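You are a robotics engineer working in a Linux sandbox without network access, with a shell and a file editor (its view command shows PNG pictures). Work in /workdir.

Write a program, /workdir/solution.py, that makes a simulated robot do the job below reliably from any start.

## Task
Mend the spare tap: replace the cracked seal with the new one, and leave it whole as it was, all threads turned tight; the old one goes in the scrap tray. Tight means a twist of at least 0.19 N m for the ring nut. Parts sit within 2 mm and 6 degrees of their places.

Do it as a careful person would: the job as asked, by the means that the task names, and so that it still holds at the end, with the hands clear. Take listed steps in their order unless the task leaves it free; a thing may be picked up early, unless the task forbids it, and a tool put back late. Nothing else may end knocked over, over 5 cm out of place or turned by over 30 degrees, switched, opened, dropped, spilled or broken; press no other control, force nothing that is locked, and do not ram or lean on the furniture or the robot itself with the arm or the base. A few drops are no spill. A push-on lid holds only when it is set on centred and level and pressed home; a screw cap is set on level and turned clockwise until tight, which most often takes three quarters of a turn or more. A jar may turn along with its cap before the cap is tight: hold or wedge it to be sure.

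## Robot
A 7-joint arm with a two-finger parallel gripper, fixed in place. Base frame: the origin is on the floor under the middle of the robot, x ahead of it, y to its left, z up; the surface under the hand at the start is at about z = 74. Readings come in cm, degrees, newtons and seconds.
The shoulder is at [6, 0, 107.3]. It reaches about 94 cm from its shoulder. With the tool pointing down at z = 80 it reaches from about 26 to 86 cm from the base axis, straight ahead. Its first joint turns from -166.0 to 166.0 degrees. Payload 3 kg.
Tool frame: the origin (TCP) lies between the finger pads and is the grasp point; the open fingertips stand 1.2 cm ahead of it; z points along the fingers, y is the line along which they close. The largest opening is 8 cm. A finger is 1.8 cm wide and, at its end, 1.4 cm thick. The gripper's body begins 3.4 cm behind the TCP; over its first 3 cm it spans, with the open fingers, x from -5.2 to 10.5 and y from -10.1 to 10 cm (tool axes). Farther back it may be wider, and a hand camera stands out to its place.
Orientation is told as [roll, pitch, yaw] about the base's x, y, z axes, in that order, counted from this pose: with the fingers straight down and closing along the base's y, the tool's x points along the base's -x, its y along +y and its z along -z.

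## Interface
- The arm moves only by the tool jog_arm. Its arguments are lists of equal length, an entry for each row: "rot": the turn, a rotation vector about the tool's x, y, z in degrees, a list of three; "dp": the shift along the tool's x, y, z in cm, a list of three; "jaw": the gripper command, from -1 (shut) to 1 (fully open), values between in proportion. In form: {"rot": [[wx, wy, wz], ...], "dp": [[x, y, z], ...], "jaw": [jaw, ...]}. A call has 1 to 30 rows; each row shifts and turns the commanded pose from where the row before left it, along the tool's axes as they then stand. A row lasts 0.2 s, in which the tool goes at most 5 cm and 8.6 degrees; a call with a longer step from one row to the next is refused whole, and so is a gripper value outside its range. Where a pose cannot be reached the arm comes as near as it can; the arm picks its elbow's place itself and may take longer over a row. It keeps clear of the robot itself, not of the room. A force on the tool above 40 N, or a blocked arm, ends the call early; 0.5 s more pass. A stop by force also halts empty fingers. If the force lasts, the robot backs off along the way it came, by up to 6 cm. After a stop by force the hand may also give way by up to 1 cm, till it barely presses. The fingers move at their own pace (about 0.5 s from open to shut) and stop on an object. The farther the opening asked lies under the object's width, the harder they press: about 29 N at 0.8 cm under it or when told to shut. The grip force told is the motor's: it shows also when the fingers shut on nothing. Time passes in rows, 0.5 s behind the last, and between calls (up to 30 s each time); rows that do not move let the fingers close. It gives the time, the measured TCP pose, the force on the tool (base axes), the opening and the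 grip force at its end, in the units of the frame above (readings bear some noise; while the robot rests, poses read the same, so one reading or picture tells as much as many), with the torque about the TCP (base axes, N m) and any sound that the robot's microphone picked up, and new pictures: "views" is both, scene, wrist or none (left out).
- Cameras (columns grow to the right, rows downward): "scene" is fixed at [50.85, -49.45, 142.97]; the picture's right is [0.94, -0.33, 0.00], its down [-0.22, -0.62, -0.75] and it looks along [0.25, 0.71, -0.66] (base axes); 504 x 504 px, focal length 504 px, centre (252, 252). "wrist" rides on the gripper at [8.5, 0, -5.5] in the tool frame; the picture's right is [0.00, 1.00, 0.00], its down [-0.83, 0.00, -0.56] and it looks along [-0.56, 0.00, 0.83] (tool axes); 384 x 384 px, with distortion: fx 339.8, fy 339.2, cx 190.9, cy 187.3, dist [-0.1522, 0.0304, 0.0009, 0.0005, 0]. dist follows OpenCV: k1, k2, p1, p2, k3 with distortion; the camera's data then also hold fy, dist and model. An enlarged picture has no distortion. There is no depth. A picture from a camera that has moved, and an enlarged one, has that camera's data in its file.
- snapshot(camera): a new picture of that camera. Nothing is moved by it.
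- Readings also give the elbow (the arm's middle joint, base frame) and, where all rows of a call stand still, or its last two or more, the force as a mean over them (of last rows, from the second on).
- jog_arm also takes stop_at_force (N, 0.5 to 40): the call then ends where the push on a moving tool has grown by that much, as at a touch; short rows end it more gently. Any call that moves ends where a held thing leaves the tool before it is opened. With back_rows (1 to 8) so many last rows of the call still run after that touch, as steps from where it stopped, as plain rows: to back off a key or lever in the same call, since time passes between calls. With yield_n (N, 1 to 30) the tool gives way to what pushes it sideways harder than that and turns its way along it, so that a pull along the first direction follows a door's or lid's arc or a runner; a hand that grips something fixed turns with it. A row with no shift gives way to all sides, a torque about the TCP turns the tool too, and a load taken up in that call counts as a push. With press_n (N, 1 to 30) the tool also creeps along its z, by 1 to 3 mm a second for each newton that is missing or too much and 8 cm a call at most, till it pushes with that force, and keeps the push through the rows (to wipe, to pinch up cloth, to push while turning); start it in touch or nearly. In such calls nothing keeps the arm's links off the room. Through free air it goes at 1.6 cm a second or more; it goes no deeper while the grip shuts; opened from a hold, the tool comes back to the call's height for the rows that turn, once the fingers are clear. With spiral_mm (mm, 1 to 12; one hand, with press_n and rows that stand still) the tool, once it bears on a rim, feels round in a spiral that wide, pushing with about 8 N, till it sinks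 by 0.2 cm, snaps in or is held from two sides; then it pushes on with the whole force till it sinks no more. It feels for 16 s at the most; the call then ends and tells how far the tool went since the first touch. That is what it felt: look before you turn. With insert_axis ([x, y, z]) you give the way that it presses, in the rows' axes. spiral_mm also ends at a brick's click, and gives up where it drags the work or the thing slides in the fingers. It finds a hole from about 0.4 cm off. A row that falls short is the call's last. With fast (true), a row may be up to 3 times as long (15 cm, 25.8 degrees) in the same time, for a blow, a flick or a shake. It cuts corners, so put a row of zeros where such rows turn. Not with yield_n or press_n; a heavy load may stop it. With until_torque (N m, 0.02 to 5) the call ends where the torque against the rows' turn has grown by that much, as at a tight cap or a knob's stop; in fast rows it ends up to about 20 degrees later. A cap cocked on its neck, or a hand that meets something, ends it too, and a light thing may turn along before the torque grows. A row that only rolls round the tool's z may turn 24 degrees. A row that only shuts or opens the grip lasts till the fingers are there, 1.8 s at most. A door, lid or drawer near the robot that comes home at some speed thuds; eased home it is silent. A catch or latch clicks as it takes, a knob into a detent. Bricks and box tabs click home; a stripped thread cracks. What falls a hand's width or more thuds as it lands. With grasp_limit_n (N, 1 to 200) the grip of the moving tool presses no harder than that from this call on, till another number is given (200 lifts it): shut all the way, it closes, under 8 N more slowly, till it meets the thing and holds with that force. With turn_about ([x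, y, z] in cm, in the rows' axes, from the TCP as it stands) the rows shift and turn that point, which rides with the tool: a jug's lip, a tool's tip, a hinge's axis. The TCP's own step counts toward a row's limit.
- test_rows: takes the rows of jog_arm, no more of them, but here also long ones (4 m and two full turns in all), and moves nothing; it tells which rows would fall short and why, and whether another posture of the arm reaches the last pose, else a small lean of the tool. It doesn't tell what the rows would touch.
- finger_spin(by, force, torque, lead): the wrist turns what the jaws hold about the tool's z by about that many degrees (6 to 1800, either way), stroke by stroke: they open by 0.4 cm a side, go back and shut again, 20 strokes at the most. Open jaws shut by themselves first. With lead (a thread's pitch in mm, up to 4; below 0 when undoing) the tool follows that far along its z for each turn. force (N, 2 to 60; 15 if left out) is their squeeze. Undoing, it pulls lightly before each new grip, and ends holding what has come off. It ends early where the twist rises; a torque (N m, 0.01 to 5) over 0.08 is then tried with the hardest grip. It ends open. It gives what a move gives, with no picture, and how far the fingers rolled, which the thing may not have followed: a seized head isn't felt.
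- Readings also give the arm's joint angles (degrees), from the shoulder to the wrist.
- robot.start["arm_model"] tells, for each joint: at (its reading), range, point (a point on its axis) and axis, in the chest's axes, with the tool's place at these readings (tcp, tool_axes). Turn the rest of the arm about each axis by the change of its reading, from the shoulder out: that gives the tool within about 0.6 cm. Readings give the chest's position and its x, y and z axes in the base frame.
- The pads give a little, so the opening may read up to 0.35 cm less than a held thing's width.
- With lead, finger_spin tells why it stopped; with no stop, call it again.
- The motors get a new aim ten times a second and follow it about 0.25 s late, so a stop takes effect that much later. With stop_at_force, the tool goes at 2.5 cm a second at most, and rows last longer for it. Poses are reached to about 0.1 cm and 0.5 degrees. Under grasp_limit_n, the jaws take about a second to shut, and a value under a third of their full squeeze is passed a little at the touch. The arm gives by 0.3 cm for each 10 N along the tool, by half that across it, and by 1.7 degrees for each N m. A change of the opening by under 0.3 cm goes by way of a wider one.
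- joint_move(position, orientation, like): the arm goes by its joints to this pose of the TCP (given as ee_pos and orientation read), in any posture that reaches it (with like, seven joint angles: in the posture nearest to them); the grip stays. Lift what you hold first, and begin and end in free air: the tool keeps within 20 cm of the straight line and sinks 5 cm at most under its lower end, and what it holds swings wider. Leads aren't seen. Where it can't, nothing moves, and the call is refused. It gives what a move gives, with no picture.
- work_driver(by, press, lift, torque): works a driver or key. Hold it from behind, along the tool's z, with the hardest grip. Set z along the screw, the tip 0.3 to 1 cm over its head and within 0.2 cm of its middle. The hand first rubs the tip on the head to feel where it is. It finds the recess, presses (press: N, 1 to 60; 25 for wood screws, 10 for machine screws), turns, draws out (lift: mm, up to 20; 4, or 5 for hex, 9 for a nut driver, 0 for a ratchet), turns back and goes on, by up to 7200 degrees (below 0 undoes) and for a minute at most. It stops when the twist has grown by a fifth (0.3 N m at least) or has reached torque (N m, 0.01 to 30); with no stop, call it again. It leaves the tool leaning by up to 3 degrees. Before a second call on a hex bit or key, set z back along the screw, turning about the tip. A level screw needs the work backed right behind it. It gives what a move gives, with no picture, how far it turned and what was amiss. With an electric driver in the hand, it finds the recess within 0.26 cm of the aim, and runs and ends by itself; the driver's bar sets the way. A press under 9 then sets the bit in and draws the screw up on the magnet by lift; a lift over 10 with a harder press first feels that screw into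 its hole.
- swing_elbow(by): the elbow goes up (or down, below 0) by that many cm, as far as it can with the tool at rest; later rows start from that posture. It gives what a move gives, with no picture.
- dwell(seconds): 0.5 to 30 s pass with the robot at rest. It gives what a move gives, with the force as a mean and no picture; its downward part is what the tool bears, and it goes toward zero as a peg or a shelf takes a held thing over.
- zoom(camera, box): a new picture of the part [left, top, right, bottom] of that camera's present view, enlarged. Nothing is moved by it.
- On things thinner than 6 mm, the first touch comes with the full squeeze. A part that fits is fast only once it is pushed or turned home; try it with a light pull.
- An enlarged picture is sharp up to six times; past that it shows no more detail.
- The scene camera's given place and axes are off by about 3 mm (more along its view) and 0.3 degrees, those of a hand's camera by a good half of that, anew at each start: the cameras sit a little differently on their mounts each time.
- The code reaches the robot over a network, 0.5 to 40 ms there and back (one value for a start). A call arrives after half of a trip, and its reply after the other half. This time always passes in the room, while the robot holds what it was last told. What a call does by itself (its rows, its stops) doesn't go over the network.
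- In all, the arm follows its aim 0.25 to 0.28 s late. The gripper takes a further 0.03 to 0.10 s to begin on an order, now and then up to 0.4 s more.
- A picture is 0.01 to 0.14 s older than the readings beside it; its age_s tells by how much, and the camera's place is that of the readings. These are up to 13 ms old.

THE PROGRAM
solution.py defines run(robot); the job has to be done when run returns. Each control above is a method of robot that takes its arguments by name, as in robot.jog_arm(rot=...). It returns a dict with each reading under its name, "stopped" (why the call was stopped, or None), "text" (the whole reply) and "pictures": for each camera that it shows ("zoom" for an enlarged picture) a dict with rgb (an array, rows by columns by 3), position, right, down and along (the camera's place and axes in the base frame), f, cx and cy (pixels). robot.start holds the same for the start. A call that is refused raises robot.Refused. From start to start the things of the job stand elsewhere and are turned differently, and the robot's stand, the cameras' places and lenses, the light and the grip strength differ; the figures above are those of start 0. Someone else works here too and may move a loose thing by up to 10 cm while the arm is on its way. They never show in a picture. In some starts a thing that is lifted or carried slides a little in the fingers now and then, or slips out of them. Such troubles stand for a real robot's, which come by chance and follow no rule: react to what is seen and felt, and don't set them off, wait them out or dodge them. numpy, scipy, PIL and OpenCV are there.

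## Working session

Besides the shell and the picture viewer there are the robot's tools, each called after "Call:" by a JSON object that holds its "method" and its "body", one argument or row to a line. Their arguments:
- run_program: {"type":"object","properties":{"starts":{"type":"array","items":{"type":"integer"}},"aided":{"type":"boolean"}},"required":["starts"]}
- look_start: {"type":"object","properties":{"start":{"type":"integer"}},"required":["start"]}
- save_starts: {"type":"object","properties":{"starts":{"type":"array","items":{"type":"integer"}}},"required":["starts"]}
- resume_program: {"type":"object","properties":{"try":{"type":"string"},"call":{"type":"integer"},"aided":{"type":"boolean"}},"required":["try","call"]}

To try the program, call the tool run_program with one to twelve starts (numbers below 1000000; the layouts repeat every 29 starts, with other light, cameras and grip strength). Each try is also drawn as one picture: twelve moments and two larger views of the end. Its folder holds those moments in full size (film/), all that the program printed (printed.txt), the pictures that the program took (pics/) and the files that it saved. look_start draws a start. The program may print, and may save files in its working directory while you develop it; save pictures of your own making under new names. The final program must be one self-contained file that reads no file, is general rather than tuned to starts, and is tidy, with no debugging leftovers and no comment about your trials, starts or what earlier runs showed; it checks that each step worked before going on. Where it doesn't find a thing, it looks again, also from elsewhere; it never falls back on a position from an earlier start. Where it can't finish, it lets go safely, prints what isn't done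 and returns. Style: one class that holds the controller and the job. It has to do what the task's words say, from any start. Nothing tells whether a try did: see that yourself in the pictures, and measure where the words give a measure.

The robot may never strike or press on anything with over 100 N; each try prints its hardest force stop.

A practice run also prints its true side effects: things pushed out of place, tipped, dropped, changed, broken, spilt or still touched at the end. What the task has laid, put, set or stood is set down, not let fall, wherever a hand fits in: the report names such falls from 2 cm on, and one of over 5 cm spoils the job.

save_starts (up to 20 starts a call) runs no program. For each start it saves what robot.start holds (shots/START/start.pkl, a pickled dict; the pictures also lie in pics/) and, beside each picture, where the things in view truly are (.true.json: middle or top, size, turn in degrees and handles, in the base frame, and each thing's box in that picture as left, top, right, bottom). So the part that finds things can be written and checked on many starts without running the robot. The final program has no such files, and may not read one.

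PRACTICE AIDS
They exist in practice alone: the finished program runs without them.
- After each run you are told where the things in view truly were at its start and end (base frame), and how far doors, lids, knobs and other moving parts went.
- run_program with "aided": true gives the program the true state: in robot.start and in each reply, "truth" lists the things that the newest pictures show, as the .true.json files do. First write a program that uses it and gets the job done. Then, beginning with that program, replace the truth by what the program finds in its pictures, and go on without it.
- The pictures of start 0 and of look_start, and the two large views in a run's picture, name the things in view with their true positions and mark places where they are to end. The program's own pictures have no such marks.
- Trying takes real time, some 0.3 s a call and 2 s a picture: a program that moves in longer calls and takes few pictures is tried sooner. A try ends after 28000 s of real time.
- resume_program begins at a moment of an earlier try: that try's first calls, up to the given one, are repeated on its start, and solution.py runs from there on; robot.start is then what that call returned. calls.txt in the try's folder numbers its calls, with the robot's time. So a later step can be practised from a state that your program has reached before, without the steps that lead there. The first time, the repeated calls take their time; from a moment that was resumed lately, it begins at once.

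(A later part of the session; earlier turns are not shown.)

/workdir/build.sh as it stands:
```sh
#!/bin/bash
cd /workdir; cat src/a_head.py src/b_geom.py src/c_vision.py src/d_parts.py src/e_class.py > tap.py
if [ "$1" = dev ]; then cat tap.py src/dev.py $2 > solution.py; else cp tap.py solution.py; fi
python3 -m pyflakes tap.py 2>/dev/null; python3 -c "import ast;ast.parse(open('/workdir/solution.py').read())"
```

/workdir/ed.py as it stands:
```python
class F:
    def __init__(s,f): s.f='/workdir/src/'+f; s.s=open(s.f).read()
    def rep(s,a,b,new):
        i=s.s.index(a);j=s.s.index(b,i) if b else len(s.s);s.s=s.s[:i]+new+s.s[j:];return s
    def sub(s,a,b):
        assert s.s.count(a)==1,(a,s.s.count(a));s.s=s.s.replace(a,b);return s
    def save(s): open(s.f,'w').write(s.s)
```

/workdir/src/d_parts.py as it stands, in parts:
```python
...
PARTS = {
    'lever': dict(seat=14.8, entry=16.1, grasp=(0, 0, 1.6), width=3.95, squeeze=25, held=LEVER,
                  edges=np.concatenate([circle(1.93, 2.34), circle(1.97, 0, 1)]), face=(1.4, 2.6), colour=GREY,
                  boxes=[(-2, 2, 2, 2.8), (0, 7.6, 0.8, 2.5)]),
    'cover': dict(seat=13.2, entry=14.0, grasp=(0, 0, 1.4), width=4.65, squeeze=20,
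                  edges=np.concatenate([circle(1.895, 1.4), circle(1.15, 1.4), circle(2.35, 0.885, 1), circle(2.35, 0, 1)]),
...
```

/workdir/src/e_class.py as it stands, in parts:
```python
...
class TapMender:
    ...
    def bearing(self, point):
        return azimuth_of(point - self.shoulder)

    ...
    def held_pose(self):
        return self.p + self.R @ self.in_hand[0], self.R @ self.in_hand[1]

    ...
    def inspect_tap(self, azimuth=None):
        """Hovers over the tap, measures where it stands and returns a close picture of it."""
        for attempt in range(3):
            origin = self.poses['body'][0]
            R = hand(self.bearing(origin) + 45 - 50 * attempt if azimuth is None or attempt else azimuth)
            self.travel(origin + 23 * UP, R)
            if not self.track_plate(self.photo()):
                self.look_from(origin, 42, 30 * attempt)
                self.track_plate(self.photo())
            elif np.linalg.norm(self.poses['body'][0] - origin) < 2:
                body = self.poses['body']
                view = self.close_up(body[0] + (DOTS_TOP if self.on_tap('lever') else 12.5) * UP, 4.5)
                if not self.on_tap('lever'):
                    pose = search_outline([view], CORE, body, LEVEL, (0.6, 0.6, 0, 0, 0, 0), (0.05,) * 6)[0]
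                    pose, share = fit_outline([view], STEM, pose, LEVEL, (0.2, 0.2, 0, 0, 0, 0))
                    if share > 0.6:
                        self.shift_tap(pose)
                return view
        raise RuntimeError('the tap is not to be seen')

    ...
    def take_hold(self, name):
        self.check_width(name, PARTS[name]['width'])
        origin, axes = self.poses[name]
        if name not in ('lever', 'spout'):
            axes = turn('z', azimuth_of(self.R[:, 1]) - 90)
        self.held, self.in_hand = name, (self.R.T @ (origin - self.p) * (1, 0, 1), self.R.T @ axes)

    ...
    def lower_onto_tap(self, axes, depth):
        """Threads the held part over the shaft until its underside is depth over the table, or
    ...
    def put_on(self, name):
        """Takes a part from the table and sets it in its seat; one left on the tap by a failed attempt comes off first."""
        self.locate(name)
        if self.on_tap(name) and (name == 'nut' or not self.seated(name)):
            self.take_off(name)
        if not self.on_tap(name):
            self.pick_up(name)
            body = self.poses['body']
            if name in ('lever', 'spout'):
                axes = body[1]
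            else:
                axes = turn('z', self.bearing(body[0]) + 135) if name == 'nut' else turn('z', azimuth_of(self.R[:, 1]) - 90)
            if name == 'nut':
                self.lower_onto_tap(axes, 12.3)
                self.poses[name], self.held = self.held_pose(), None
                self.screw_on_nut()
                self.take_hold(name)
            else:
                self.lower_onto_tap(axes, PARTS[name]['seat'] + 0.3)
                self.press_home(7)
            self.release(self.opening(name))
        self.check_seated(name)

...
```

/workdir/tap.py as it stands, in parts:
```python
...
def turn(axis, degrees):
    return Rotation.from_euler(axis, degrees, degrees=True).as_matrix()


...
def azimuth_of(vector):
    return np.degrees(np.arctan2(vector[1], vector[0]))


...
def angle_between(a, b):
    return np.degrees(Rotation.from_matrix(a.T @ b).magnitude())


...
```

Call:
{"method": "run_program", "body": {
  "starts": [53,54,55,56,57,58,59,60,61,62,63,64],
  "aided": true
}}

```text
start 53: the program ran to its end; ended at 694 s after 439 calls; force stops 0; side effects: none; picture: runs/042_start53/film.png
truly, at the start (base frame, cm): tap body middle [63.4, 22.2, 82.2], turned -174.0 degrees; new seal middle [59.0, -11.7, 74.5], turned -4.0 degrees; tap spout middle [62.7, 28.4, 82.7], turned -174.0 degrees; glide ring middle [63.3, 22.3, 85.0], turned -174.0 degrees; cover ring middle [63.4, 22.2, 87.9], turned -174.0 degrees; tap lever middle [63.1, 25.0, 90.0], turned -174.0 degrees; ring nut middle [63.4, 22.2, 86.4], turned -174.0 degrees; cracked seal middle [63.4, 22.2, 79.0], turned -174.0 degrees; scrap top [70.2, 0.2, 74.4], turned -97.0 degrees; soap bottle middle [60.0, -29.0, 79.4], turned -90.0 degrees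; pump collar middle [51.0, -32.0, 75.4], turned -90.0 degrees; scrap tray middle [70.2, 0.2, 75.2], turned -97.0 degrees; pump spring middle [68.0, -35.3, 76.7], turned -90.0 degrees; neck seal middle [59.0, -40.0, 74.4], turned -90.0 degrees; sponge fin middle [67.2, -40.5, 79.9], turned -90.0 degrees
truly, at the end (base frame, cm): tap body middle [63.4, 22.2, 82.2], turned -174.0 degrees; new seal middle [63.3, 22.3, 79.0], turned -73.0 degrees; tap spout middle [62.7, 28.3, 82.7], turned -175.0 degrees; glide ring middle [63.3, 22.2, 85.0], turned -175.0 degrees; cover ring middle [63.4, 22.2, 87.9], turned -168.0 degrees; tap lever middle [63.1, 25.0, 90.0], turned -174.0 degrees; ring nut middle [63.4, 22.2, 86.4], turned -174.0 degrees; cracked seal middle [69.6, 0.6, 74.9], turned 167.0 degrees; scrap top [70.1, 0.2, 74.4], turned -97.0 degrees; scrap tray middle [70.1, 0.2, 75.2], turned -97.0 degrees; leaflet middle [99.7, 9.7, 87.3], turned -90.0 degrees
Trying to fit the new seal: the fingers shut to 0.0 cm instead of on the new seal
The tap is whole again with its new seal, and the old seal lies in the tray.

start 54: the program ran to its end; ended at 640 s after 403 calls; force stops 0; side effects: none; picture: runs/042_start54/film.png
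truly, at the start (base frame, cm): tap body middle [79.6, 28.3, 82.2], turned -100.0 degrees; new seal middle [65.2, -1.9, 74.5], turned -138.0 degrees; tap spout middle [73.5, 29.4, 82.7], turned -100.0 degrees; glide ring middle [79.5, 28.3, 85.0], turned -100.0 degrees; cover ring middle [79.6, 28.3, 87.9], turned -100.0 degrees; tap lever middle [76.8, 28.8, 90.0], turned -100.0 degrees; ring nut middle [79.6, 28.3, 86.4], turned -100.0 degrees; cracked seal middle [79.6, 28.3, 79.0], turned -100.0 degrees; scrap top [56.8, 18.6, 74.4], turned -177.0 degrees; scrap tray middle [56.8, 18.6, 75.2], turned -177.0 degrees; soap bottle middle [65.0, -24.0, 79.4], turned -90.0 degrees
truly, at the end (base frame, cm): tap body middle [79.6, 28.3, 82.2], turned -100.0 degrees; new seal middle [79.6, 28.3, 79.0], turned -116.0 degrees; tap spout middle [73.6, 29.4, 82.7], turned -101.0 degrees; glide ring middle [79.6, 28.3, 85.0], turned -101.0 degrees; cover ring middle [79.6, 28.3, 87.9], turned -81.0 degrees; tap lever middle [76.9, 28.8, 90.0], turned -100.0 degrees; ring nut middle [79.6, 28.3, 86.4], turned -126.0 degrees; cracked seal middle [56.6, 20.2, 74.9], turned -100.0 degrees; scrap top [57.0, 18.9, 74.4], turned -177.0 degrees; leaflet middle [101.5, 20.2, 87.3], turned -97.0 degrees; scrap tray middle [57.0, 18.9, 75.2], turned -177.0 degrees
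The tap is whole again with its new seal, and the old seal lies in the tray.

start 55: the program ran to its end; ended at 655 s after 414 calls; force stops 0; side effects: none; picture: runs/042_start55/film.png
truly, at the start (base frame, cm): tap body middle [63.9, 22.0, 82.2], turned -116.0 degrees; new seal middle [49.8, 10.1, 74.5], turned 82.0 degrees; tap spout middle [58.4, 24.7, 82.7], turned -116.0 degrees; glide ring middle [63.9, 22.0, 85.0], turned -116.0 degrees; cover ring middle [63.9, 22.0, 87.9], turned -116.0 degrees; tap lever middle [61.4, 23.2, 90.0], turned -116.0 degrees; ring nut middle [63.9, 22.0, 86.4], turned -116.0 degrees; cracked seal middle [63.9, 22.0, 79.0], turned -116.0 degrees; scrap top [61.9, -5.7, 74.4], turned -103.0 degrees; scrap tray middle [61.9, -5.7, 75.2], turned -103.0 degrees
truly, at the end (base frame, cm): tap body middle [63.9, 22.0, 82.2], turned -116.0 degrees; new seal middle [64.0, 21.9, 79.0], turned 63.0 degrees; tap spout middle [58.5, 24.8, 82.7], turned -118.0 degrees; glide ring middle [63.9, 21.9, 85.0], turned -119.0 degrees; cover ring middle [63.9, 21.9, 87.9], turned -117.0 degrees; tap lever middle [61.4, 23.2, 90.0], turned -116.0 degrees; ring nut middle [63.9, 22.0, 86.4], turned -78.0 degrees; cracked seal middle [61.2, -5.0, 74.9], turned -130.0 degrees; scrap top [61.9, -5.7, 74.4], turned -103.0 degrees; leaflet middle [89.1, 11.0, 87.3], turned -86.0 degrees; scrap tray middle [61.9, -5.7, 75.2], turned -103.0 degrees
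Trying to fit the new seal: the fingers shut to 0.0 cm instead of on the new seal
The tap is whole again with its new seal, and the old seal lies in the tray.

start 56: the program ran to its end; ended at 612 s after 378 calls; force stops 0; side effects: none; picture: runs/042_start56/film.png
truly, at the start (base frame, cm): tap body middle [69.1, 18.7, 82.2], turned -91.0 degrees; new seal middle [57.0, 20.0, 74.5], turned -116.0 degrees; tap spout middle [62.8, 18.8, 82.7], turned -91.0 degrees; glide ring middle [69.0, 18.7, 85.0], turned -91.0 degrees; cover ring middle [69.1, 18.7, 87.9], turned -91.0 degrees; tap lever middle [66.3, 18.7, 90.0], turned -91.0 degrees; ring nut middle [69.1, 18.7, 86.4], turned -91.0 degrees; cracked seal middle [69.0, 18.7, 79.0], turned -91.0 degrees; scrap top [58.8, -0.9, 74.4], turned -59.0 degrees; scrap tray middle [58.8, -0.9, 75.2], turned -59.0 degrees; soap bottle middle [60.0, -29.0, 79.4], turned -90.0 degrees
truly, at the end (base frame, cm): tap body middle [69.1, 18.7, 82.2], turned -91.0 degrees; new seal middle [69.1, 18.7, 79.0], turned -148.0 degrees; tap spout middle [62.9, 18.8, 82.7], turned -92.0 degrees; glide ring middle [69.1, 18.6, 85.0], turned -92.0 degrees; cover ring middle [69.0, 18.6, 87.9], turned -90.0 degrees; tap lever middle [66.3, 18.7, 90.0], turned -91.0 degrees; ring nut middle [69.1, 18.7, 86.4], turned -152.0 degrees; cracked seal middle [58.3, -0.4, 74.9], turned -93.0 degrees; scrap top [58.9, -0.9, 74.4], turned -59.0 degrees; leaflet middle [93.2, 4.6, 87.3], turned -77.0 degrees; scrap tray middle [58.9, -0.9, 75.2], turned -59.0 degrees
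The tap is whole again with its new seal, and the old seal lies in the tray.

start 57: the program ran to its end; ended at 602 s after 382 calls; force stops 0; side effects: none; picture: runs/042_start57/film.png
truly, at the start (base frame, cm): tap body middle [23.6, 66.7, 82.2], turned -64.0 degrees; new seal middle [46.0, 72.1, 74.5], turned -27.0 degrees; tap spout middle [18.0, 64.0, 82.7], turned -64.0 degrees; glide ring middle [23.5, 66.7, 85.0], turned -64.0 degrees; cover ring middle [23.6, 66.7, 87.9], turned -64.0 degrees; tap lever middle [21.1, 65.5, 90.0], turned -64.0 degrees; ring nut middle [23.6, 66.7, 86.4], turned -64.0 degrees; cracked seal middle [23.6, 66.7, 79.0], turned -64.0 degrees; scrap top [42.2, 56.0, 74.4], turned -64.0 degrees
truly, at the end (base frame, cm): tap body middle [23.6, 66.7, 82.2], turned -64.0 degrees; new seal middle [23.5, 66.7, 79.0], turned -62.0 degrees; tap spout middle [18.0, 64.1, 82.7], turned -64.0 degrees; glide ring middle [23.6, 66.7, 85.0], turned -65.0 degrees; cover ring middle [23.5, 66.8, 87.9], turned -84.0 degrees; tap lever middle [21.0, 65.5, 90.0], turned -64.0 degrees; ring nut middle [23.6, 66.7, 86.4], turned -132.0 degrees; cracked seal middle [41.4, 55.8, 74.9], turned -66.0 degrees; scrap top [42.2, 56.0, 74.4], turned -64.0 degrees; scrap tray middle [42.2, 56.0, 75.2], turned -64.0 degrees; leaflet middle [55.5, 93.1, 87.3], turned -48.0 degrees
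The tap is whole again with its new seal, and the old seal lies in the tray.

start 58: the program ran to its end; ended at 633 s after 402 calls; force stops 0; side effects: none; picture: runs/042_start58/film.png
truly, at the start (base frame, cm): tap body middle [76.7, 27.7, 82.2], turned -39.0 degrees; new seal middle [69.3, -14.2, 74.5], turned -44.0 degrees; tap spout middle [72.8, 22.9, 82.7], turned -39.0 degrees; glide ring middle [76.6, 27.7, 85.0], turned -39.0 degrees; cover ring middle [76.7, 27.7, 87.9], turned -39.0 degrees; tap lever middle [74.9, 25.6, 90.0], turned -39.0 degrees; ring nut middle [76.7, 27.7, 86.4], turned -39.0 degrees; cracked seal middle [76.7, 27.7, 79.0], turned -39.0 degrees; scrap top [71.7, 8.6, 74.4], turned 107.0 degrees; soap bottle middle [65.0, -29.0, 79.4], turned -90.0 degrees; pump collar middle [56.0, -32.0, 75.4], turned -90.0 degrees; scrap tray middle [71.7, 8.6, 75.2], turned 107.0 degrees
truly, at the end (base frame, cm): tap body middle [76.7, 27.7, 82.2], turned -39.0 degrees; new seal middle [76.7, 27.7, 79.0], turned -13.0 degrees; tap spout middle [72.7, 23.1, 82.7], turned -41.0 degrees; glide ring middle [76.7, 27.7, 85.0], turned -41.0 degrees; cover ring middle [76.7, 27.8, 87.9], turned -58.0 degrees; tap lever middle [74.9, 25.6, 90.0], turned -39.0 degrees; ring nut middle [76.7, 27.7, 86.4], turned -44.0 degrees; cracked seal middle [70.9, 8.9, 74.9], turned -51.0 degrees; scrap top [71.7, 8.5, 74.4], turned 107.0 degrees; scrap tray middle [71.7, 8.5, 75.2], turned 107.0 degrees; leaflet middle [103.9, 10.1, 87.3], turned -93.0 degrees
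The tap is whole again with its new seal, and the old seal lies in the tray.

start 59: the program ran to its end; ended at 637 s after 399 calls; force stops 0; side effects: none; picture: runs/042_start59/film.png
truly, at the start (base frame, cm): tap body middle [66.1, 26.8, 82.2], turned -121.0 degrees; new seal middle [68.5, 3.3, 74.5], turned 135.0 degrees; tap spout middle [60.8, 30.0, 82.7], turned -121.0 degrees; glide ring middle [66.0, 26.8, 85.0], turned -121.0 degrees; cover ring middle [66.1, 26.8, 87.9], turned -121.0 degrees; tap lever middle [63.7, 28.2, 90.0], turned -121.0 degrees; ring nut middle [66.1, 26.8, 86.4], turned -121.0 degrees; cracked seal middle [66.1, 26.8, 79.0], turned -121.0 degrees; scrap top [48.4, 15.0, 74.4], turned 179.0 degrees
truly, at the end (base frame, cm): tap body middle [66.1, 26.8, 82.2], turned -121.0 degrees; new seal middle [66.1, 26.7, 79.0], turned 137.0 degrees; tap spout middle [60.8, 29.9, 82.7], turned -121.0 degrees; glide ring middle [66.1, 26.7, 85.0], turned -122.0 degrees; cover ring middle [66.0, 26.7, 87.9], turned -121.0 degrees; tap lever middle [63.7, 28.2, 90.0], turned -121.0 degrees; ring nut middle [66.1, 26.8, 86.4], turned -123.0 degrees; cracked seal middle [47.9, 15.6, 74.9], turned -122.0 degrees; scrap top [48.5, 15.0, 74.4], turned 179.0 degrees; leaflet middle [91.4, 23.5, 87.3], turned -91.0 degrees; scrap tray middle [48.5, 15.0, 75.2], turned 179.0 degrees
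The tap is whole again with its new seal, and the old seal lies in the tray.

start 60: the program ran to its end; ended at 624 s after 393 calls; force stops 0; side effects: none; picture: runs/042_start60/film.png
truly, at the start (base frame, cm): tap body middle [74.8, 8.5, 82.2], turned -93.0 degrees; new seal middle [61.6, -10.3, 74.5], turned 31.0 degrees; tap spout middle [68.5, 8.8, 82.7], turned -93.0 degrees; glide ring middle [74.7, 8.5, 85.0], turned -93.0 degrees; cover ring middle [74.7, 8.5, 87.9], turned -93.0 degrees; tap lever middle [72.0, 8.6, 90.0], turned -93.0 degrees; ring nut middle [74.7, 8.5, 86.4], turned -93.0 degrees; cracked seal middle [74.7, 8.5, 79.0], turned -93.0 degrees; scrap top [74.4, -12.1, 74.4], turned 107.0 degrees
truly, at the end (base frame, cm): tap body middle [74.7, 8.5, 82.2], turned -93.0 degrees; new seal middle [74.7, 8.4, 79.0], turned -74.0 degrees; tap spout middle [68.6, 8.8, 82.7], turned -93.0 degrees; glide ring middle [74.8, 8.4, 85.0], turned -94.0 degrees; cover ring middle [74.8, 8.4, 87.9], turned -72.0 degrees; tap lever middle [72.0, 8.6, 90.0], turned -93.0 degrees; ring nut middle [74.7, 8.5, 86.4], turned -140.0 degrees; cracked seal middle [74.0, -11.7, 74.9], turned -82.0 degrees; scrap top [74.4, -12.1, 74.4], turned 107.0 degrees; leaflet middle [97.0, -1.1, 87.3], turned -95.0 degrees; scrap tray middle [74.4, -12.1, 75.2], turned 107.0 degrees
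The tap is whole again with its new seal, and the old seal lies in the tray.

start 61: the program ran to its end; ended at 644 s after 405 calls; force stops 0; side effects: none; picture: runs/042_start61/film.png
truly, at the start (base frame, cm): tap body middle [64.4, 17.5, 82.2], turned -24.0 degrees; new seal middle [45.5, -3.1, 74.5], turned 83.0 degrees; tap spout middle [61.9, 11.9, 82.7], turned -24.0 degrees; glide ring middle [64.4, 17.5, 85.0], turned -24.0 degrees; cover ring middle [64.4, 17.5, 87.9], turned -24.0 degrees; tap lever middle [63.3, 15.0, 90.0], turned -24.0 degrees; ring nut middle [64.4, 17.5, 86.4], turned -24.0 degrees; cracked seal middle [64.4, 17.5, 79.0], turned -24.0 degrees; scrap top [67.4, -0.6, 74.4], turned -167.0 degrees
truly, at the end (base frame, cm): tap body middle [64.4, 17.5, 82.2], turned -24.0 degrees; new seal middle [64.4, 17.5, 79.0], turned 123.0 degrees; tap spout middle [61.8, 12.0, 82.7], turned -25.0 degrees; glide ring middle [64.5, 17.5, 85.0], turned -26.0 degrees; cover ring middle [64.5, 17.5, 87.9], turned -24.0 degrees; tap lever middle [63.3, 15.0, 90.0], turned -24.0 degrees; ring nut middle [64.4, 17.5, 86.4], turned 6.0 degrees; cracked seal middle [66.8, -0.2, 74.9], turned -33.0 degrees; scrap top [67.4, -0.6, 74.4], turned -167.0 degrees; leaflet middle [88.5, 14.9, 87.3], turned -96.0 degrees; scrap tray middle [67.4, -0.6, 75.2], turned -167.0 degrees
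Trying to put back the lever: the fingers shut to 0.0 cm instead of on the lever
The tap is whole again with its new seal, and the old seal lies in the tray.

start 62: the program ran to its end; ended at 592 s after 367 calls; force stops 0; side effects: none; picture: runs/042_start62/film.png
truly, at the start (base frame, cm): tap body middle [66.6, 19.5, 82.2], turned -127.0 degrees; new seal middle [55.2, -0.2, 74.5], turned 50.0 degrees; tap spout middle [61.6, 23.2, 82.7], turned -127.0 degrees; glide ring middle [66.5, 19.5, 85.0], turned -127.0 degrees; cover ring middle [66.6, 19.5, 87.9], turned -127.0 degrees; tap lever middle [64.4, 21.1, 90.0], turned -127.0 degrees; ring nut middle [66.6, 19.5, 86.4], turned -127.0 degrees; cracked seal middle [66.6, 19.5, 79.0], turned -127.0 degrees; scrap top [68.8, -6.2, 74.4], turned -59.0 degrees; soap bottle middle [60.0, -34.0, 79.4], turned -90.0 degrees; pump collar middle [51.0, -37.0, 75.4], turned -90.0 degrees; scrap tray middle [68.8, -6.2, 75.2], turned -59.0 degrees
truly, at the end (base frame, cm): tap body middle [66.6, 19.5, 82.2], turned -127.0 degrees; new seal middle [66.6, 19.5, 79.0], turned 65.0 degrees; tap spout middle [61.7, 23.2, 82.7], turned -127.0 degrees; glide ring middle [66.6, 19.4, 85.0], turned -128.0 degrees; cover ring middle [66.6, 19.5, 87.9], turned -127.0 degrees; tap lever middle [64.4, 21.2, 90.0], turned -127.0 degrees; ring nut middle [66.6, 19.5, 86.4], turned -125.0 degrees; cracked seal middle [68.3, -5.6, 74.9], turned -130.0 degrees; scrap top [68.8, -6.2, 74.4], turned -59.0 degrees; leaflet middle [91.8, 10.5, 87.3], turned -86.0 degrees; scrap tray middle [68.8, -6.2, 75.2], turned -59.0 degrees
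The tap is whole again with its new seal, and the old seal lies in the tray.

start 63: the program ran to its end; ended at 620 s after 391 calls; force stops 0; side effects: none; picture: runs/042_start63/film.png
truly, at the start (base frame, cm): tap body middle [68.1, 20.5, 82.2], turned -145.0 degrees; new seal middle [51.6, 1.3, 74.5], turned 147.0 degrees; tap spout middle [64.5, 25.6, 82.7], turned -145.0 degrees; glide ring middle [68.1, 20.6, 85.0], turned -145.0 degrees; cover ring middle [68.1, 20.5, 87.9], turned -145.0 degrees; tap lever middle [66.5, 22.8, 90.0], turned -145.0 degrees; ring nut middle [68.1, 20.5, 86.4], turned -145.0 degrees; cracked seal middle [68.1, 20.5, 79.0], turned -145.0 degrees; scrap top [64.9, -6.2, 74.4], turned -117.0 degrees; soap bottle middle [60.0, -29.0, 79.4], turned -90.0 degrees; pump collar middle [51.0, -32.0, 75.4], turned -90.0 degrees; scrap tray middle [64.9, -6.2, 75.2], turned -117.0 degrees; sponge fin middle [67.2, -40.5, 79.9], turned -90.0 degrees; pump spring middle [68.0, -35.3, 76.7], turned -90.0 degrees
truly, at the end (base frame, cm): tap body middle [68.1, 20.5, 82.2], turned -145.0 degrees; new seal middle [68.2, 20.5, 79.0], turned 166.0 degrees; tap spout middle [64.5, 25.5, 82.7], turned -144.0 degrees; glide ring middle [68.1, 20.4, 85.0], turned -145.0 degrees; cover ring middle [68.0, 20.6, 87.9], turned -145.0 degrees; tap lever middle [66.5, 22.8, 90.0], turned -145.0 degrees; ring nut middle [68.1, 20.5, 86.4], turned 177.0 degrees; cracked seal middle [64.5, -5.6, 74.9], turned -153.0 degrees; scrap top [64.9, -6.2, 74.4], turned -117.0 degrees; leaflet middle [97.3, 17.5, 87.3], turned -83.0 degrees; scrap tray middle [64.9, -6.2, 75.2], turned -117.0 degrees
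The tap is whole again with its new seal, and the old seal lies in the tray.

start 64: the program ran to its end; ended at 615 s after 377 calls; force stops 0; side effects: none; picture: runs/042_start64/film.png
truly, at the start (base frame, cm): tap body middle [76.6, 3.6, 82.2], turned -122.0 degrees; new seal middle [57.7, 11.7, 74.5], turned 100.0 degrees; tap spout middle [71.4, 7.0, 82.7], turned -122.0 degrees; glide ring middle [76.6, 3.7, 85.0], turned -122.0 degrees; cover ring middle [76.6, 3.6, 87.9], turned -122.0 degrees; tap lever middle [74.3, 5.1, 90.0], turned -122.0 degrees; ring nut middle [76.6, 3.6, 86.4], turned -122.0 degrees; cracked seal middle [76.6, 3.6, 79.0], turned -122.0 degrees; scrap top [71.2, -21.3, 74.4], turned -69.0 degrees
truly, at the end (base frame, cm): tap body middle [76.6, 3.6, 82.2], turned -122.0 degrees; new seal middle [76.6, 3.6, 79.0], turned 89.0 degrees; tap spout middle [71.5, 6.9, 82.7], turned -123.0 degrees; glide ring middle [76.7, 3.6, 85.0], turned -122.0 degrees; cover ring middle [76.6, 3.7, 87.9], turned -122.0 degrees; tap lever middle [74.3, 5.1, 90.0], turned -122.0 degrees; ring nut middle [76.6, 3.6, 86.4], turned -140.0 degrees; cracked seal middle [70.6, -20.6, 74.9], turned -125.0 degrees; scrap top [71.2, -21.3, 74.4], turned -69.0 degrees; leaflet middle [99.9, -3.6, 87.3], turned -95.0 degrees; scrap tray middle [71.2, -21.3, 75.2], turned -69.0 degrees
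The tap is whole again with its new seal, and the old seal lies in the tray.
```

```bash
cd /workdir && cat > tmp/e.py <<'E'
from ed import F
f = F('e_class.py')
f.sub('''        if name not in ('lever', 'spout'):
            axes = turn('z', azimuth_of(self.R[:, 1]) - 90)
''', '''        if name not in ('lever', 'spout', 'cover'):
            axes = turn('z', azimuth_of(self.R[:, 1]) - 90)
''')
f.rep('''            body = self.poses['body']
            if name in ('lever', 'spout'):''', '''                self.poses[name], self.held = self.held_pose(), None''', '''            (origin, axes), turned = self.poses['body'], turn('z', azimuth_of(self.held_pose()[1][:, 0]))
            if name == 'nut':
                self.lower_onto_tap(turn('z', self.bearing(origin) + 135), 12.3)
''')
f.sub('''                self.lower_onto_tap(axes, PARTS[name]['seat'] + 0.3)
''', '''                if name == 'cover' and angle_between(turned, axes) > 65:
                    axes = turned       # it is round, and not worth a long swing of the wrist
                self.lower_onto_tap(axes, PARTS[name]['seat'] + 0.3)
''')
f.save()
E
PYTHONPATH=.:$PYTHONPATH python3 tmp/e.py; ./build.sh dev; sed -n '/def put_on/,/def seated/p' src/e_class.py; cp -r src src_v3
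```

```text
    def put_on(self, name):
        """Takes a part from the table and sets it in its seat; one left on the tap by a failed attempt comes off first."""
        self.locate(name)
        if self.on_tap(name) and (name == 'nut' or not self.seated(name)):
            self.take_off(name)
        if not self.on_tap(name):
            self.pick_up(name)
            (origin, axes), turned = self.poses['body'], turn('z', azimuth_of(self.held_pose()[1][:, 0]))
            if name == 'nut':
                self.lower_onto_tap(turn('z', self.bearing(origin) + 135), 12.3)
                self.poses[name], self.held = self.held_pose(), None
                self.screw_on_nut()
                self.take_hold(name)
            else:
                if name == 'cover' and angle_between(turned, axes) > 65:
                    axes = turned       # it is round, and not worth a long swing of the wrist
                self.lower_onto_tap(axes, PARTS[name]['seat'] + 0.3)
                self.press_home(7)
            self.release(self.opening(name))
        self.check_seated(name)

    def seated(self, name):
```

Call:
{"method": "run_program", "body": {
  "starts": [65,66,67,68,69,70,71,72,73,74,75,76],
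  "aided": true
}}

```text
start 65: the program ran to its end; ended at 641 s after 403 calls; force stops 0; side effects: none; picture: runs/043_start65/film.png
truly, at the start (base frame, cm): tap body middle [9.0, 69.9, 82.2], turned -100.0 degrees; new seal middle [14.8, 49.7, 74.5], turned 22.0 degrees; tap spout middle [2.9, 71.0, 82.7], turned -100.0 degrees; glide ring middle [8.9, 70.0, 85.0], turned -100.0 degrees; cover ring middle [9.0, 69.9, 87.9], turned -100.0 degrees; tap lever middle [6.2, 70.4, 90.0], turned -100.0 degrees; ring nut middle [9.0, 69.9, 86.4], turned -100.0 degrees; cracked seal middle [9.0, 69.9, 79.0], turned -100.0 degrees; scrap top [28.8, 61.8, 74.4], turned -57.0 degrees
truly, at the end (base frame, cm): tap body middle [9.0, 69.9, 82.2], turned -99.0 degrees; new seal middle [9.0, 70.0, 79.0], turned 34.0 degrees; tap spout middle [3.0, 71.0, 82.7], turned -100.0 degrees; glide ring middle [9.0, 69.9, 85.0], turned -101.0 degrees; cover ring middle [9.0, 69.9, 87.9], turned -104.0 degrees; tap lever middle [6.3, 70.4, 90.0], turned -99.0 degrees; ring nut middle [9.0, 69.9, 86.4], turned -83.0 degrees; cracked seal middle [28.0, 61.4, 74.9], turned -100.0 degrees; scrap top [28.8, 61.8, 74.4], turned -57.0 degrees; scrap tray middle [28.8, 61.8, 75.2], turned -57.0 degrees; leaflet middle [32.1, 93.4, 87.3], turned -53.0 degrees
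The tap is whole again with its new seal, and the old seal lies in the tray.

start 66: the program ran to its end; ended at 596 s after 382 calls; force stops 0; side effects: none; picture: runs/043_start66/film.png
truly, at the start (base frame, cm): tap body middle [52.7, 45.8, 82.2], turned -101.0 degrees; new seal middle [41.5, 25.6, 74.5], turned 12.0 degrees; tap spout middle [46.7, 47.0, 82.7], turned -101.0 degrees; glide ring middle [52.7, 45.8, 85.0], turned -101.0 degrees; cover ring middle [52.7, 45.8, 87.9], turned -101.0 degrees; tap lever middle [50.0, 46.4, 90.0], turned -101.0 degrees; ring nut middle [52.7, 45.8, 86.4], turned -101.0 degrees; cracked seal middle [52.7, 45.8, 79.0], turned -101.0 degrees; scrap top [56.9, 18.1, 74.4], turned -93.0 degrees
truly, at the end (base frame, cm): tap body middle [52.8, 45.8, 82.2], turned -102.0 degrees; new seal middle [52.8, 45.8, 79.0], turned 18.0 degrees; tap spout middle [46.8, 47.1, 82.7], turned -103.0 degrees; glide ring middle [52.8, 45.7, 85.0], turned -103.0 degrees; cover ring middle [52.8, 45.8, 87.9], turned -102.0 degrees; tap lever middle [50.0, 46.4, 90.0], turned -102.0 degrees; ring nut middle [52.8, 45.8, 86.4], turned -90.0 degrees; cracked seal middle [56.1, 18.5, 74.9], turned -108.0 degrees; scrap top [56.9, 18.1, 74.4], turned -93.0 degrees; leaflet middle [79.1, 44.1, 87.3], turned -105.0 degrees; scrap tray middle [56.9, 18.1, 75.2], turned -93.0 degrees
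The tap is whole again with its new seal, and the old seal lies in the tray.

start 67: the program ran to its end; ended at 601 s after 385 calls; force stops 0; side effects: none; picture: runs/043_start67/film.png
truly, at the start (base frame, cm): tap body middle [66.9, 21.6, 82.2], turned -72.0 degrees; new seal middle [50.2, 6.6, 74.5], turned -101.0 degrees; tap spout middle [61.0, 19.7, 82.7], turned -72.0 degrees; glide ring middle [66.8, 21.6, 85.0], turned -72.0 degrees; cover ring middle [66.9, 21.6, 87.9], turned -72.0 degrees; tap lever middle [64.2, 20.8, 90.0], turned -72.0 degrees; ring nut middle [66.9, 21.6, 86.4], turned -72.0 degrees; cracked seal middle [66.9, 21.6, 79.0], turned -72.0 degrees; scrap top [66.8, -4.0, 74.4], turned -126.0 degrees; pump collar middle [51.0, -32.0, 75.4], turned -90.0 degrees; soap bottle middle [60.0, -29.0, 79.4], turned -90.0 degrees; pump head middle [51.1, -41.5, 75.1], turned -90.0 degrees; neck seal middle [59.0, -40.0, 74.4], turned -90.0 degrees; sponge fin middle [67.2, -40.5, 79.9], turned -90.0 degrees; pump spring middle [68.0, -35.3, 76.7], turned -90.0 degrees; pump barrel middle [74.0, -40.5, 81.4], turned -90.0 degrees
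truly, at the end (base frame, cm): tap body middle [66.9, 21.6, 82.2], turned -72.0 degrees; new seal middle [66.9, 21.6, 79.0], turned 154.0 degrees; tap spout middle [61.1, 19.7, 82.7], turned -72.0 degrees; glide ring middle [66.9, 21.6, 85.0], turned -73.0 degrees; cover ring middle [66.9, 21.6, 87.9], turned -72.0 degrees; tap lever middle [64.2, 20.7, 90.0], turned -72.0 degrees; ring nut middle [66.9, 21.6, 86.4], turned -71.0 degrees; cracked seal middle [66.3, -3.4, 74.9], turned -63.0 degrees; scrap top [66.8, -4.0, 74.4], turned -126.0 degrees; leaflet middle [93.4, 16.6, 87.3], turned -96.0 degrees; scrap tray middle [66.8, -4.0, 75.2], turned -126.0 degrees
The tap is whole again with its new seal, and the old seal lies in the tray.

start 68: the program ran to its end; ended at 630 s after 402 calls; force stops 0; side effects: none; picture: runs/043_start68/film.png
truly, at the start (base frame, cm): tap body middle [71.8, 10.5, 82.2], turned -61.0 degrees; new seal middle [55.6, -10.6, 74.5], turned 96.0 degrees; tap spout middle [66.3, 7.5, 82.7], turned -61.0 degrees; glide ring middle [71.7, 10.5, 85.0], turned -61.0 degrees; cover ring middle [71.8, 10.5, 87.9], turned -61.0 degrees; tap lever middle [69.3, 9.2, 90.0], turned -61.0 degrees; ring nut middle [71.8, 10.5, 86.4], turned -61.0 degrees; cracked seal middle [71.8, 10.5, 79.0], turned -61.0 degrees; scrap top [69.6, -13.0, 74.4], turned 15.0 degrees
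truly, at the end (base frame, cm): tap body middle [71.8, 10.5, 82.2], turned -62.0 degrees; new seal middle [71.8, 10.5, 79.0], turned -8.0 degrees; tap spout middle [66.4, 7.5, 82.7], turned -62.0 degrees; glide ring middle [71.9, 10.5, 85.0], turned -62.0 degrees; cover ring middle [71.8, 10.5, 87.9], turned -62.0 degrees; tap lever middle [69.3, 9.2, 90.0], turned -62.0 degrees; ring nut middle [71.8, 10.5, 86.4], turned -89.0 degrees; cracked seal middle [69.2, -12.4, 74.9], turned -50.0 degrees; scrap top [69.6, -13.0, 74.4], turned 15.0 degrees; leaflet middle [96.3, 8.6, 87.3], turned -79.0 degrees; scrap tray middle [69.6, -13.0, 75.2], turned 15.0 degrees
The tap is whole again with its new seal, and the old seal lies in the tray.

start 69: the program ran to its end; ended at 676 s after 418 calls; force stops 0; side effects: none; picture: runs/043_start69/film.png
truly, at the start (base frame, cm): tap body middle [16.8, 66.2, 82.2], turned -104.0 degrees; new seal middle [28.7, 51.5, 74.5], turned 141.0 degrees; tap spout middle [10.7, 67.6, 82.7], turned -104.0 degrees; glide ring middle [16.7, 66.2, 85.0], turned -104.0 degrees; cover ring middle [16.7, 66.2, 87.9], turned -104.0 degrees; tap lever middle [14.0, 66.8, 90.0], turned -104.0 degrees; ring nut middle [16.7, 66.2, 86.4], turned -104.0 degrees; cracked seal middle [16.7, 66.2, 79.0], turned -104.0 degrees; scrap top [41.1, 60.5, 74.4], turned -34.0 degrees
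truly, at the end (base frame, cm): tap body middle [16.8, 66.1, 82.2], turned -104.0 degrees; new seal middle [16.8, 66.1, 79.0], turned 143.0 degrees; tap spout middle [10.8, 67.6, 82.7], turned -104.0 degrees; glide ring middle [16.8, 66.1, 85.0], turned -104.0 degrees; cover ring middle [16.8, 66.2, 87.9], turned -104.0 degrees; tap lever middle [14.1, 66.8, 90.0], turned -104.0 degrees; ring nut middle [16.8, 66.1, 86.4], turned -66.0 degrees; cracked seal middle [40.3, 60.3, 74.9], turned -109.0 degrees; scrap top [41.2, 60.6, 74.4], turned -34.0 degrees; scrap tray middle [41.2, 60.6, 75.2], turned -34.0 degrees; leaflet middle [48.8, 86.3, 87.3], turned -31.0 degrees
Trying to put back the spout: the spout is not seen as it should sit in the fingers
The tap is whole again with its new seal, and the old seal lies in the tray.

start 70: the program ran to its end; ended at 673 s after 429 calls; force stops 0; side effects: none; picture: runs/043_start70/film.png
truly, at the start (base frame, cm): tap body middle [70.2, 22.5, 82.2], turned -51.0 degrees; new seal middle [51.5, -0.4, 74.5], turned -95.0 degrees; tap spout middle [65.4, 18.6, 82.7], turned -51.0 degrees; glide ring middle [70.1, 22.4, 85.0], turned -51.0 degrees; cover ring middle [70.2, 22.5, 87.9], turned -51.0 degrees; tap lever middle [68.0, 20.7, 90.0], turned -51.0 degrees; ring nut middle [70.2, 22.5, 86.4], turned -51.0 degrees; cracked seal middle [70.2, 22.4, 79.0], turned -51.0 degrees; scrap top [70.2, -4.2, 74.4], turned -36.0 degrees; soap bottle middle [60.0, -34.0, 79.4], turned -90.0 degrees; pump collar middle [51.0, -37.0, 75.4], turned -90.0 degrees
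truly, at the end (base frame, cm): tap body middle [70.2, 22.4, 82.2], turned -51.0 degrees; new seal middle [70.2, 22.5, 79.0], turned -90.0 degrees; tap spout middle [65.3, 18.7, 82.7], turned -53.0 degrees; glide ring middle [70.3, 22.4, 85.0], turned -53.0 degrees; cover ring middle [70.1, 22.4, 87.9], turned -52.0 degrees; tap lever middle [68.0, 20.7, 90.0], turned -51.0 degrees; ring nut middle [70.2, 22.4, 86.4], turned 174.0 degrees; cracked seal middle [69.7, -3.6, 74.9], turned -60.0 degrees; scrap top [70.2, -4.2, 74.4], turned -36.0 degrees; leaflet middle [95.8, 8.7, 87.3], turned -83.0 degrees; scrap tray middle [70.2, -4.2, 75.2], turned -36.0 degrees
Trying to fit the new seal: the fingers shut to 0.0 cm instead of on the new seal
The tap is whole again with its new seal, and the old seal lies in the tray.

start 71: the program ran to its end; ended at 666 s after 423 calls; force stops 0; side effects: none; picture: runs/043_start71/film.png
truly, at the start (base frame, cm): tap body middle [71.4, 12.5, 82.2], turned -97.0 degrees; new seal middle [50.0, -1.1, 74.5], turned -116.0 degrees; tap spout middle [65.3, 13.3, 82.7], turned -97.0 degrees; glide ring middle [71.4, 12.5, 85.0], turned -97.0 degrees; cover ring middle [71.4, 12.5, 87.9], turned -97.0 degrees; tap lever middle [68.7, 12.8, 90.0], turned -97.0 degrees; ring nut middle [71.4, 12.5, 86.4], turned -97.0 degrees; cracked seal middle [71.4, 12.5, 79.0], turned -97.0 degrees; scrap top [68.2, -9.1, 74.4], turned -118.0 degrees; soap bottle middle [60.0, -39.0, 79.4], turned -90.0 degrees; pump collar middle [51.0, -42.0, 75.4], turned -90.0 degrees; scrap tray middle [68.2, -9.1, 75.2], turned -118.0 degrees
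truly, at the end (base frame, cm): tap body middle [71.4, 12.5, 82.2], turned -97.0 degrees; new seal middle [71.4, 12.5, 79.0], turned -106.0 degrees; tap spout middle [65.3, 13.3, 82.7], turned -98.0 degrees; glide ring middle [71.5, 12.4, 85.0], turned -99.0 degrees; cover ring middle [71.3, 12.5, 87.9], turned -97.0 degrees; tap lever middle [68.7, 12.8, 90.0], turned -97.0 degrees; ring nut middle [71.4, 12.5, 86.4], turned -92.0 degrees; cracked seal middle [67.8, -8.6, 74.9], turned -101.0 degrees; scrap top [68.2, -9.2, 74.4], turned -118.0 degrees; leaflet middle [95.8, 4.7, 87.3], turned -100.0 degrees; scrap tray middle [68.2, -9.2, 75.2], turned -118.0 degrees
Trying to put back the nut: the fingers shut to 0.0 cm instead of on the nut
The tap is whole again with its new seal, and the old seal lies in the tray.

start 72: the program ran to its end; ended at 611 s after 378 calls; force stops 0; side effects: none; picture: runs/043_start72/film.png
truly, at the start (base frame, cm): tap body middle [59.8, 30.8, 82.2], turned -48.0 degrees; new seal middle [49.1, 10.1, 74.5], turned 102.0 degrees; tap spout middle [55.1, 26.7, 82.7], turned -48.0 degrees; glide ring middle [59.7, 30.8, 85.0], turned -48.0 degrees; cover ring middle [59.8, 30.8, 87.9], turned -48.0 degrees; tap lever middle [57.7, 28.9, 90.0], turned -48.0 degrees; ring nut middle [59.8, 30.8, 86.4], turned -48.0 degrees; cracked seal middle [59.7, 30.8, 79.0], turned -48.0 degrees; scrap top [62.5, 1.7, 74.4], turned -72.0 degrees
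truly, at the end (base frame, cm): tap body middle [59.8, 30.8, 82.2], turned -48.0 degrees; new seal middle [59.8, 30.7, 79.0], turned -48.0 degrees; tap spout middle [55.1, 26.8, 82.7], turned -50.0 degrees; glide ring middle [59.8, 30.8, 85.0], turned -50.0 degrees; cover ring middle [59.8, 30.9, 87.9], turned -48.0 degrees; tap lever middle [57.7, 28.9, 90.0], turned -48.0 degrees; ring nut middle [59.8, 30.8, 86.4], turned -31.0 degrees; cracked seal middle [62.0, 2.3, 74.9], turned -48.0 degrees; scrap top [62.4, 1.7, 74.4], turned -72.0 degrees; leaflet middle [82.7, 7.5, 87.3], turned -93.0 degrees; scrap tray middle [62.4, 1.7, 75.2], turned -72.0 degrees
The tap is whole again with its new seal, and the old seal lies in the tray.

start 73: the program ran to its end; ended at 663 s after 426 calls; force stops 0; side effects: none; picture: runs/043_start73/film.png
truly, at the start (base frame, cm): tap body middle [56.5, 54.7, 82.2], turned -56.0 degrees; new seal middle [52.5, 30.8, 74.5], turned 141.0 degrees; tap spout middle [51.3, 51.2, 82.7], turned -56.0 degrees; glide ring middle [56.4, 54.6, 85.0], turned -56.0 degrees; cover ring middle [56.5, 54.7, 87.9], turned -56.0 degrees; tap lever middle [54.2, 53.1, 90.0], turned -56.0 degrees; ring nut middle [56.5, 54.7, 86.4], turned -56.0 degrees; cracked seal middle [56.5, 54.7, 79.0], turned -56.0 degrees; scrap top [64.7, 36.2, 74.4], turned -89.0 degrees
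truly, at the end (base frame, cm): tap body middle [56.5, 54.7, 82.2], turned -56.0 degrees; new seal middle [56.5, 54.7, 79.0], turned 149.0 degrees; tap spout middle [51.4, 51.2, 82.7], turned -56.0 degrees; glide ring middle [56.5, 54.7, 85.0], turned -55.0 degrees; cover ring middle [56.5, 54.8, 87.9], turned -55.0 degrees; tap lever middle [54.2, 53.1, 90.0], turned -56.0 degrees; ring nut middle [56.5, 54.7, 86.4], turned -113.0 degrees; cracked seal middle [64.0, 36.3, 74.9], turned -70.0 degrees; scrap top [64.7, 36.2, 74.4], turned -89.0 degrees; scrap tray middle [64.7, 36.2, 75.2], turned -89.0 degrees; leaflet middle [90.4, 50.8, 87.3], turned -87.0 degrees
Trying to put back the lever: the fingers shut to 0.0 cm instead of on the lever
The tap is whole again with its new seal, and the old seal lies in the tray.

start 74: the program ran to its end; ended at 614 s after 381 calls; force stops 0; side effects: none; picture: runs/043_start74/film.png
truly, at the start (base frame, cm): tap body middle [62.5, 17.0, 82.2], turned -140.0 degrees; new seal middle [56.8, 1.8, 74.5], turned 100.0 degrees; tap spout middle [58.5, 21.8, 82.7], turned -140.0 degrees; glide ring middle [62.4, 17.1, 85.0], turned -140.0 degrees; cover ring middle [62.5, 17.0, 87.9], turned -140.0 degrees; tap lever middle [60.7, 19.2, 90.0], turned -140.0 degrees; ring nut middle [62.5, 17.0, 86.4], turned -140.0 degrees; cracked seal middle [62.5, 17.0, 79.0], turned -140.0 degrees; scrap top [67.8, -9.9, 74.4], turned -90.0 degrees
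truly, at the end (base frame, cm): tap body middle [62.5, 17.0, 82.2], turned -140.0 degrees; new seal middle [62.5, 17.0, 79.0], turned 24.0 degrees; tap spout middle [58.6, 21.7, 82.7], turned -141.0 degrees; glide ring middle [62.5, 16.9, 85.0], turned -141.0 degrees; cover ring middle [62.5, 17.1, 87.9], turned -141.0 degrees; tap lever middle [60.7, 19.2, 90.0], turned -140.0 degrees; ring nut middle [62.5, 17.0, 86.4], turned 156.0 degrees; cracked seal middle [67.5, -9.2, 74.9], turned -153.0 degrees; scrap top [67.8, -9.9, 74.4], turned -90.0 degrees; leaflet middle [93.0, 18.6, 87.3], turned -106.0 degrees; scrap tray middle [67.8, -9.9, 75.2], turned -90.0 degrees
The tap is whole again with its new seal, and the old seal lies in the tray.

start 75: the program ran to its end; ended at 641 s after 403 calls; force stops 0; side effects: none; picture: runs/043_start75/film.png
truly, at the start (base frame, cm): tap body middle [76.2, 13.5, 82.2], turned -76.0 degrees; new seal middle [54.6, 12.1, 74.5], turned 113.0 degrees; tap spout middle [70.2, 12.0, 82.7], turned -76.0 degrees; glide ring middle [76.1, 13.5, 85.0], turned -76.0 degrees; cover ring middle [76.2, 13.5, 87.9], turned -76.0 degrees; tap lever middle [73.5, 12.8, 90.0], turned -76.0 degrees; ring nut middle [76.2, 13.5, 86.4], turned -76.0 degrees; cracked seal middle [76.2, 13.5, 79.0], turned -76.0 degrees; scrap top [70.8, -8.0, 74.4], turned -74.0 degrees; pump collar middle [56.0, -32.0, 75.4], turned -90.0 degrees
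truly, at the end (base frame, cm): tap body middle [76.2, 13.5, 82.2], turned -76.0 degrees; new seal middle [76.2, 13.5, 79.0], turned 128.0 degrees; tap spout middle [70.2, 12.0, 82.7], turned -76.0 degrees; glide ring middle [76.2, 13.5, 85.0], turned -77.0 degrees; cover ring middle [76.1, 13.4, 87.9], turned -81.0 degrees; tap lever middle [73.5, 12.8, 90.0], turned -76.0 degrees; ring nut middle [76.2, 13.5, 86.4], turned -90.0 degrees; cracked seal middle [70.2, -7.4, 74.9], turned -91.0 degrees; scrap top [70.8, -8.0, 74.4], turned -74.0 degrees; leaflet middle [100.0, 14.6, 87.3], turned -94.0 degrees; scrap tray middle [70.8, -8.0, 75.2], turned -74.0 degrees
Trying to put back the cover: the hand met something on its way down to the cover
The tap is whole again with its new seal, and the old seal lies in the tray.

start 76: the program ran to its end; ended at 666 s after 428 calls; force stops 0; side effects: none; picture: runs/043_start76/film.png
truly, at the start (base frame, cm): tap body middle [68.8, 23.8, 82.2], turned -146.0 degrees; new seal middle [62.0, 9.3, 74.5], turned -102.0 degrees; tap spout middle [65.3, 28.9, 82.7], turned -146.0 degrees; glide ring middle [68.8, 23.8, 85.0], turned -146.0 degrees; cover ring middle [68.8, 23.8, 87.9], turned -146.0 degrees; tap lever middle [67.2, 26.1, 90.0], turned -146.0 degrees; ring nut middle [68.8, 23.8, 86.4], turned -146.0 degrees; cracked seal middle [68.8, 23.8, 79.0], turned -146.0 degrees; scrap top [77.6, 3.9, 74.4], turned -102.0 degrees
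truly, at the end (base frame, cm): tap body middle [68.8, 23.8, 82.2], turned -146.0 degrees; new seal middle [68.8, 23.7, 79.0], turned -99.0 degrees; tap spout middle [65.3, 28.8, 82.7], turned -146.0 degrees; glide ring middle [68.8, 23.7, 85.0], turned -146.0 degrees; cover ring middle [68.7, 23.8, 87.9], turned -146.0 degrees; tap lever middle [67.3, 26.1, 90.0], turned -146.0 degrees; ring nut middle [68.8, 23.8, 86.4], turned -149.0 degrees; cracked seal middle [77.0, 4.3, 74.9], turned -146.0 degrees; scrap top [77.7, 3.9, 74.4], turned -102.0 degrees; scrap tray middle [77.7, 3.9, 75.2], turned -102.0 degrees; leaflet middle [101.2, 11.4, 87.3], turned -77.0 degrees
Trying to fit the new seal: the hand met something on its way down to the new seal
The tap is whole again with its new seal, and the old seal lies in the tray.
```

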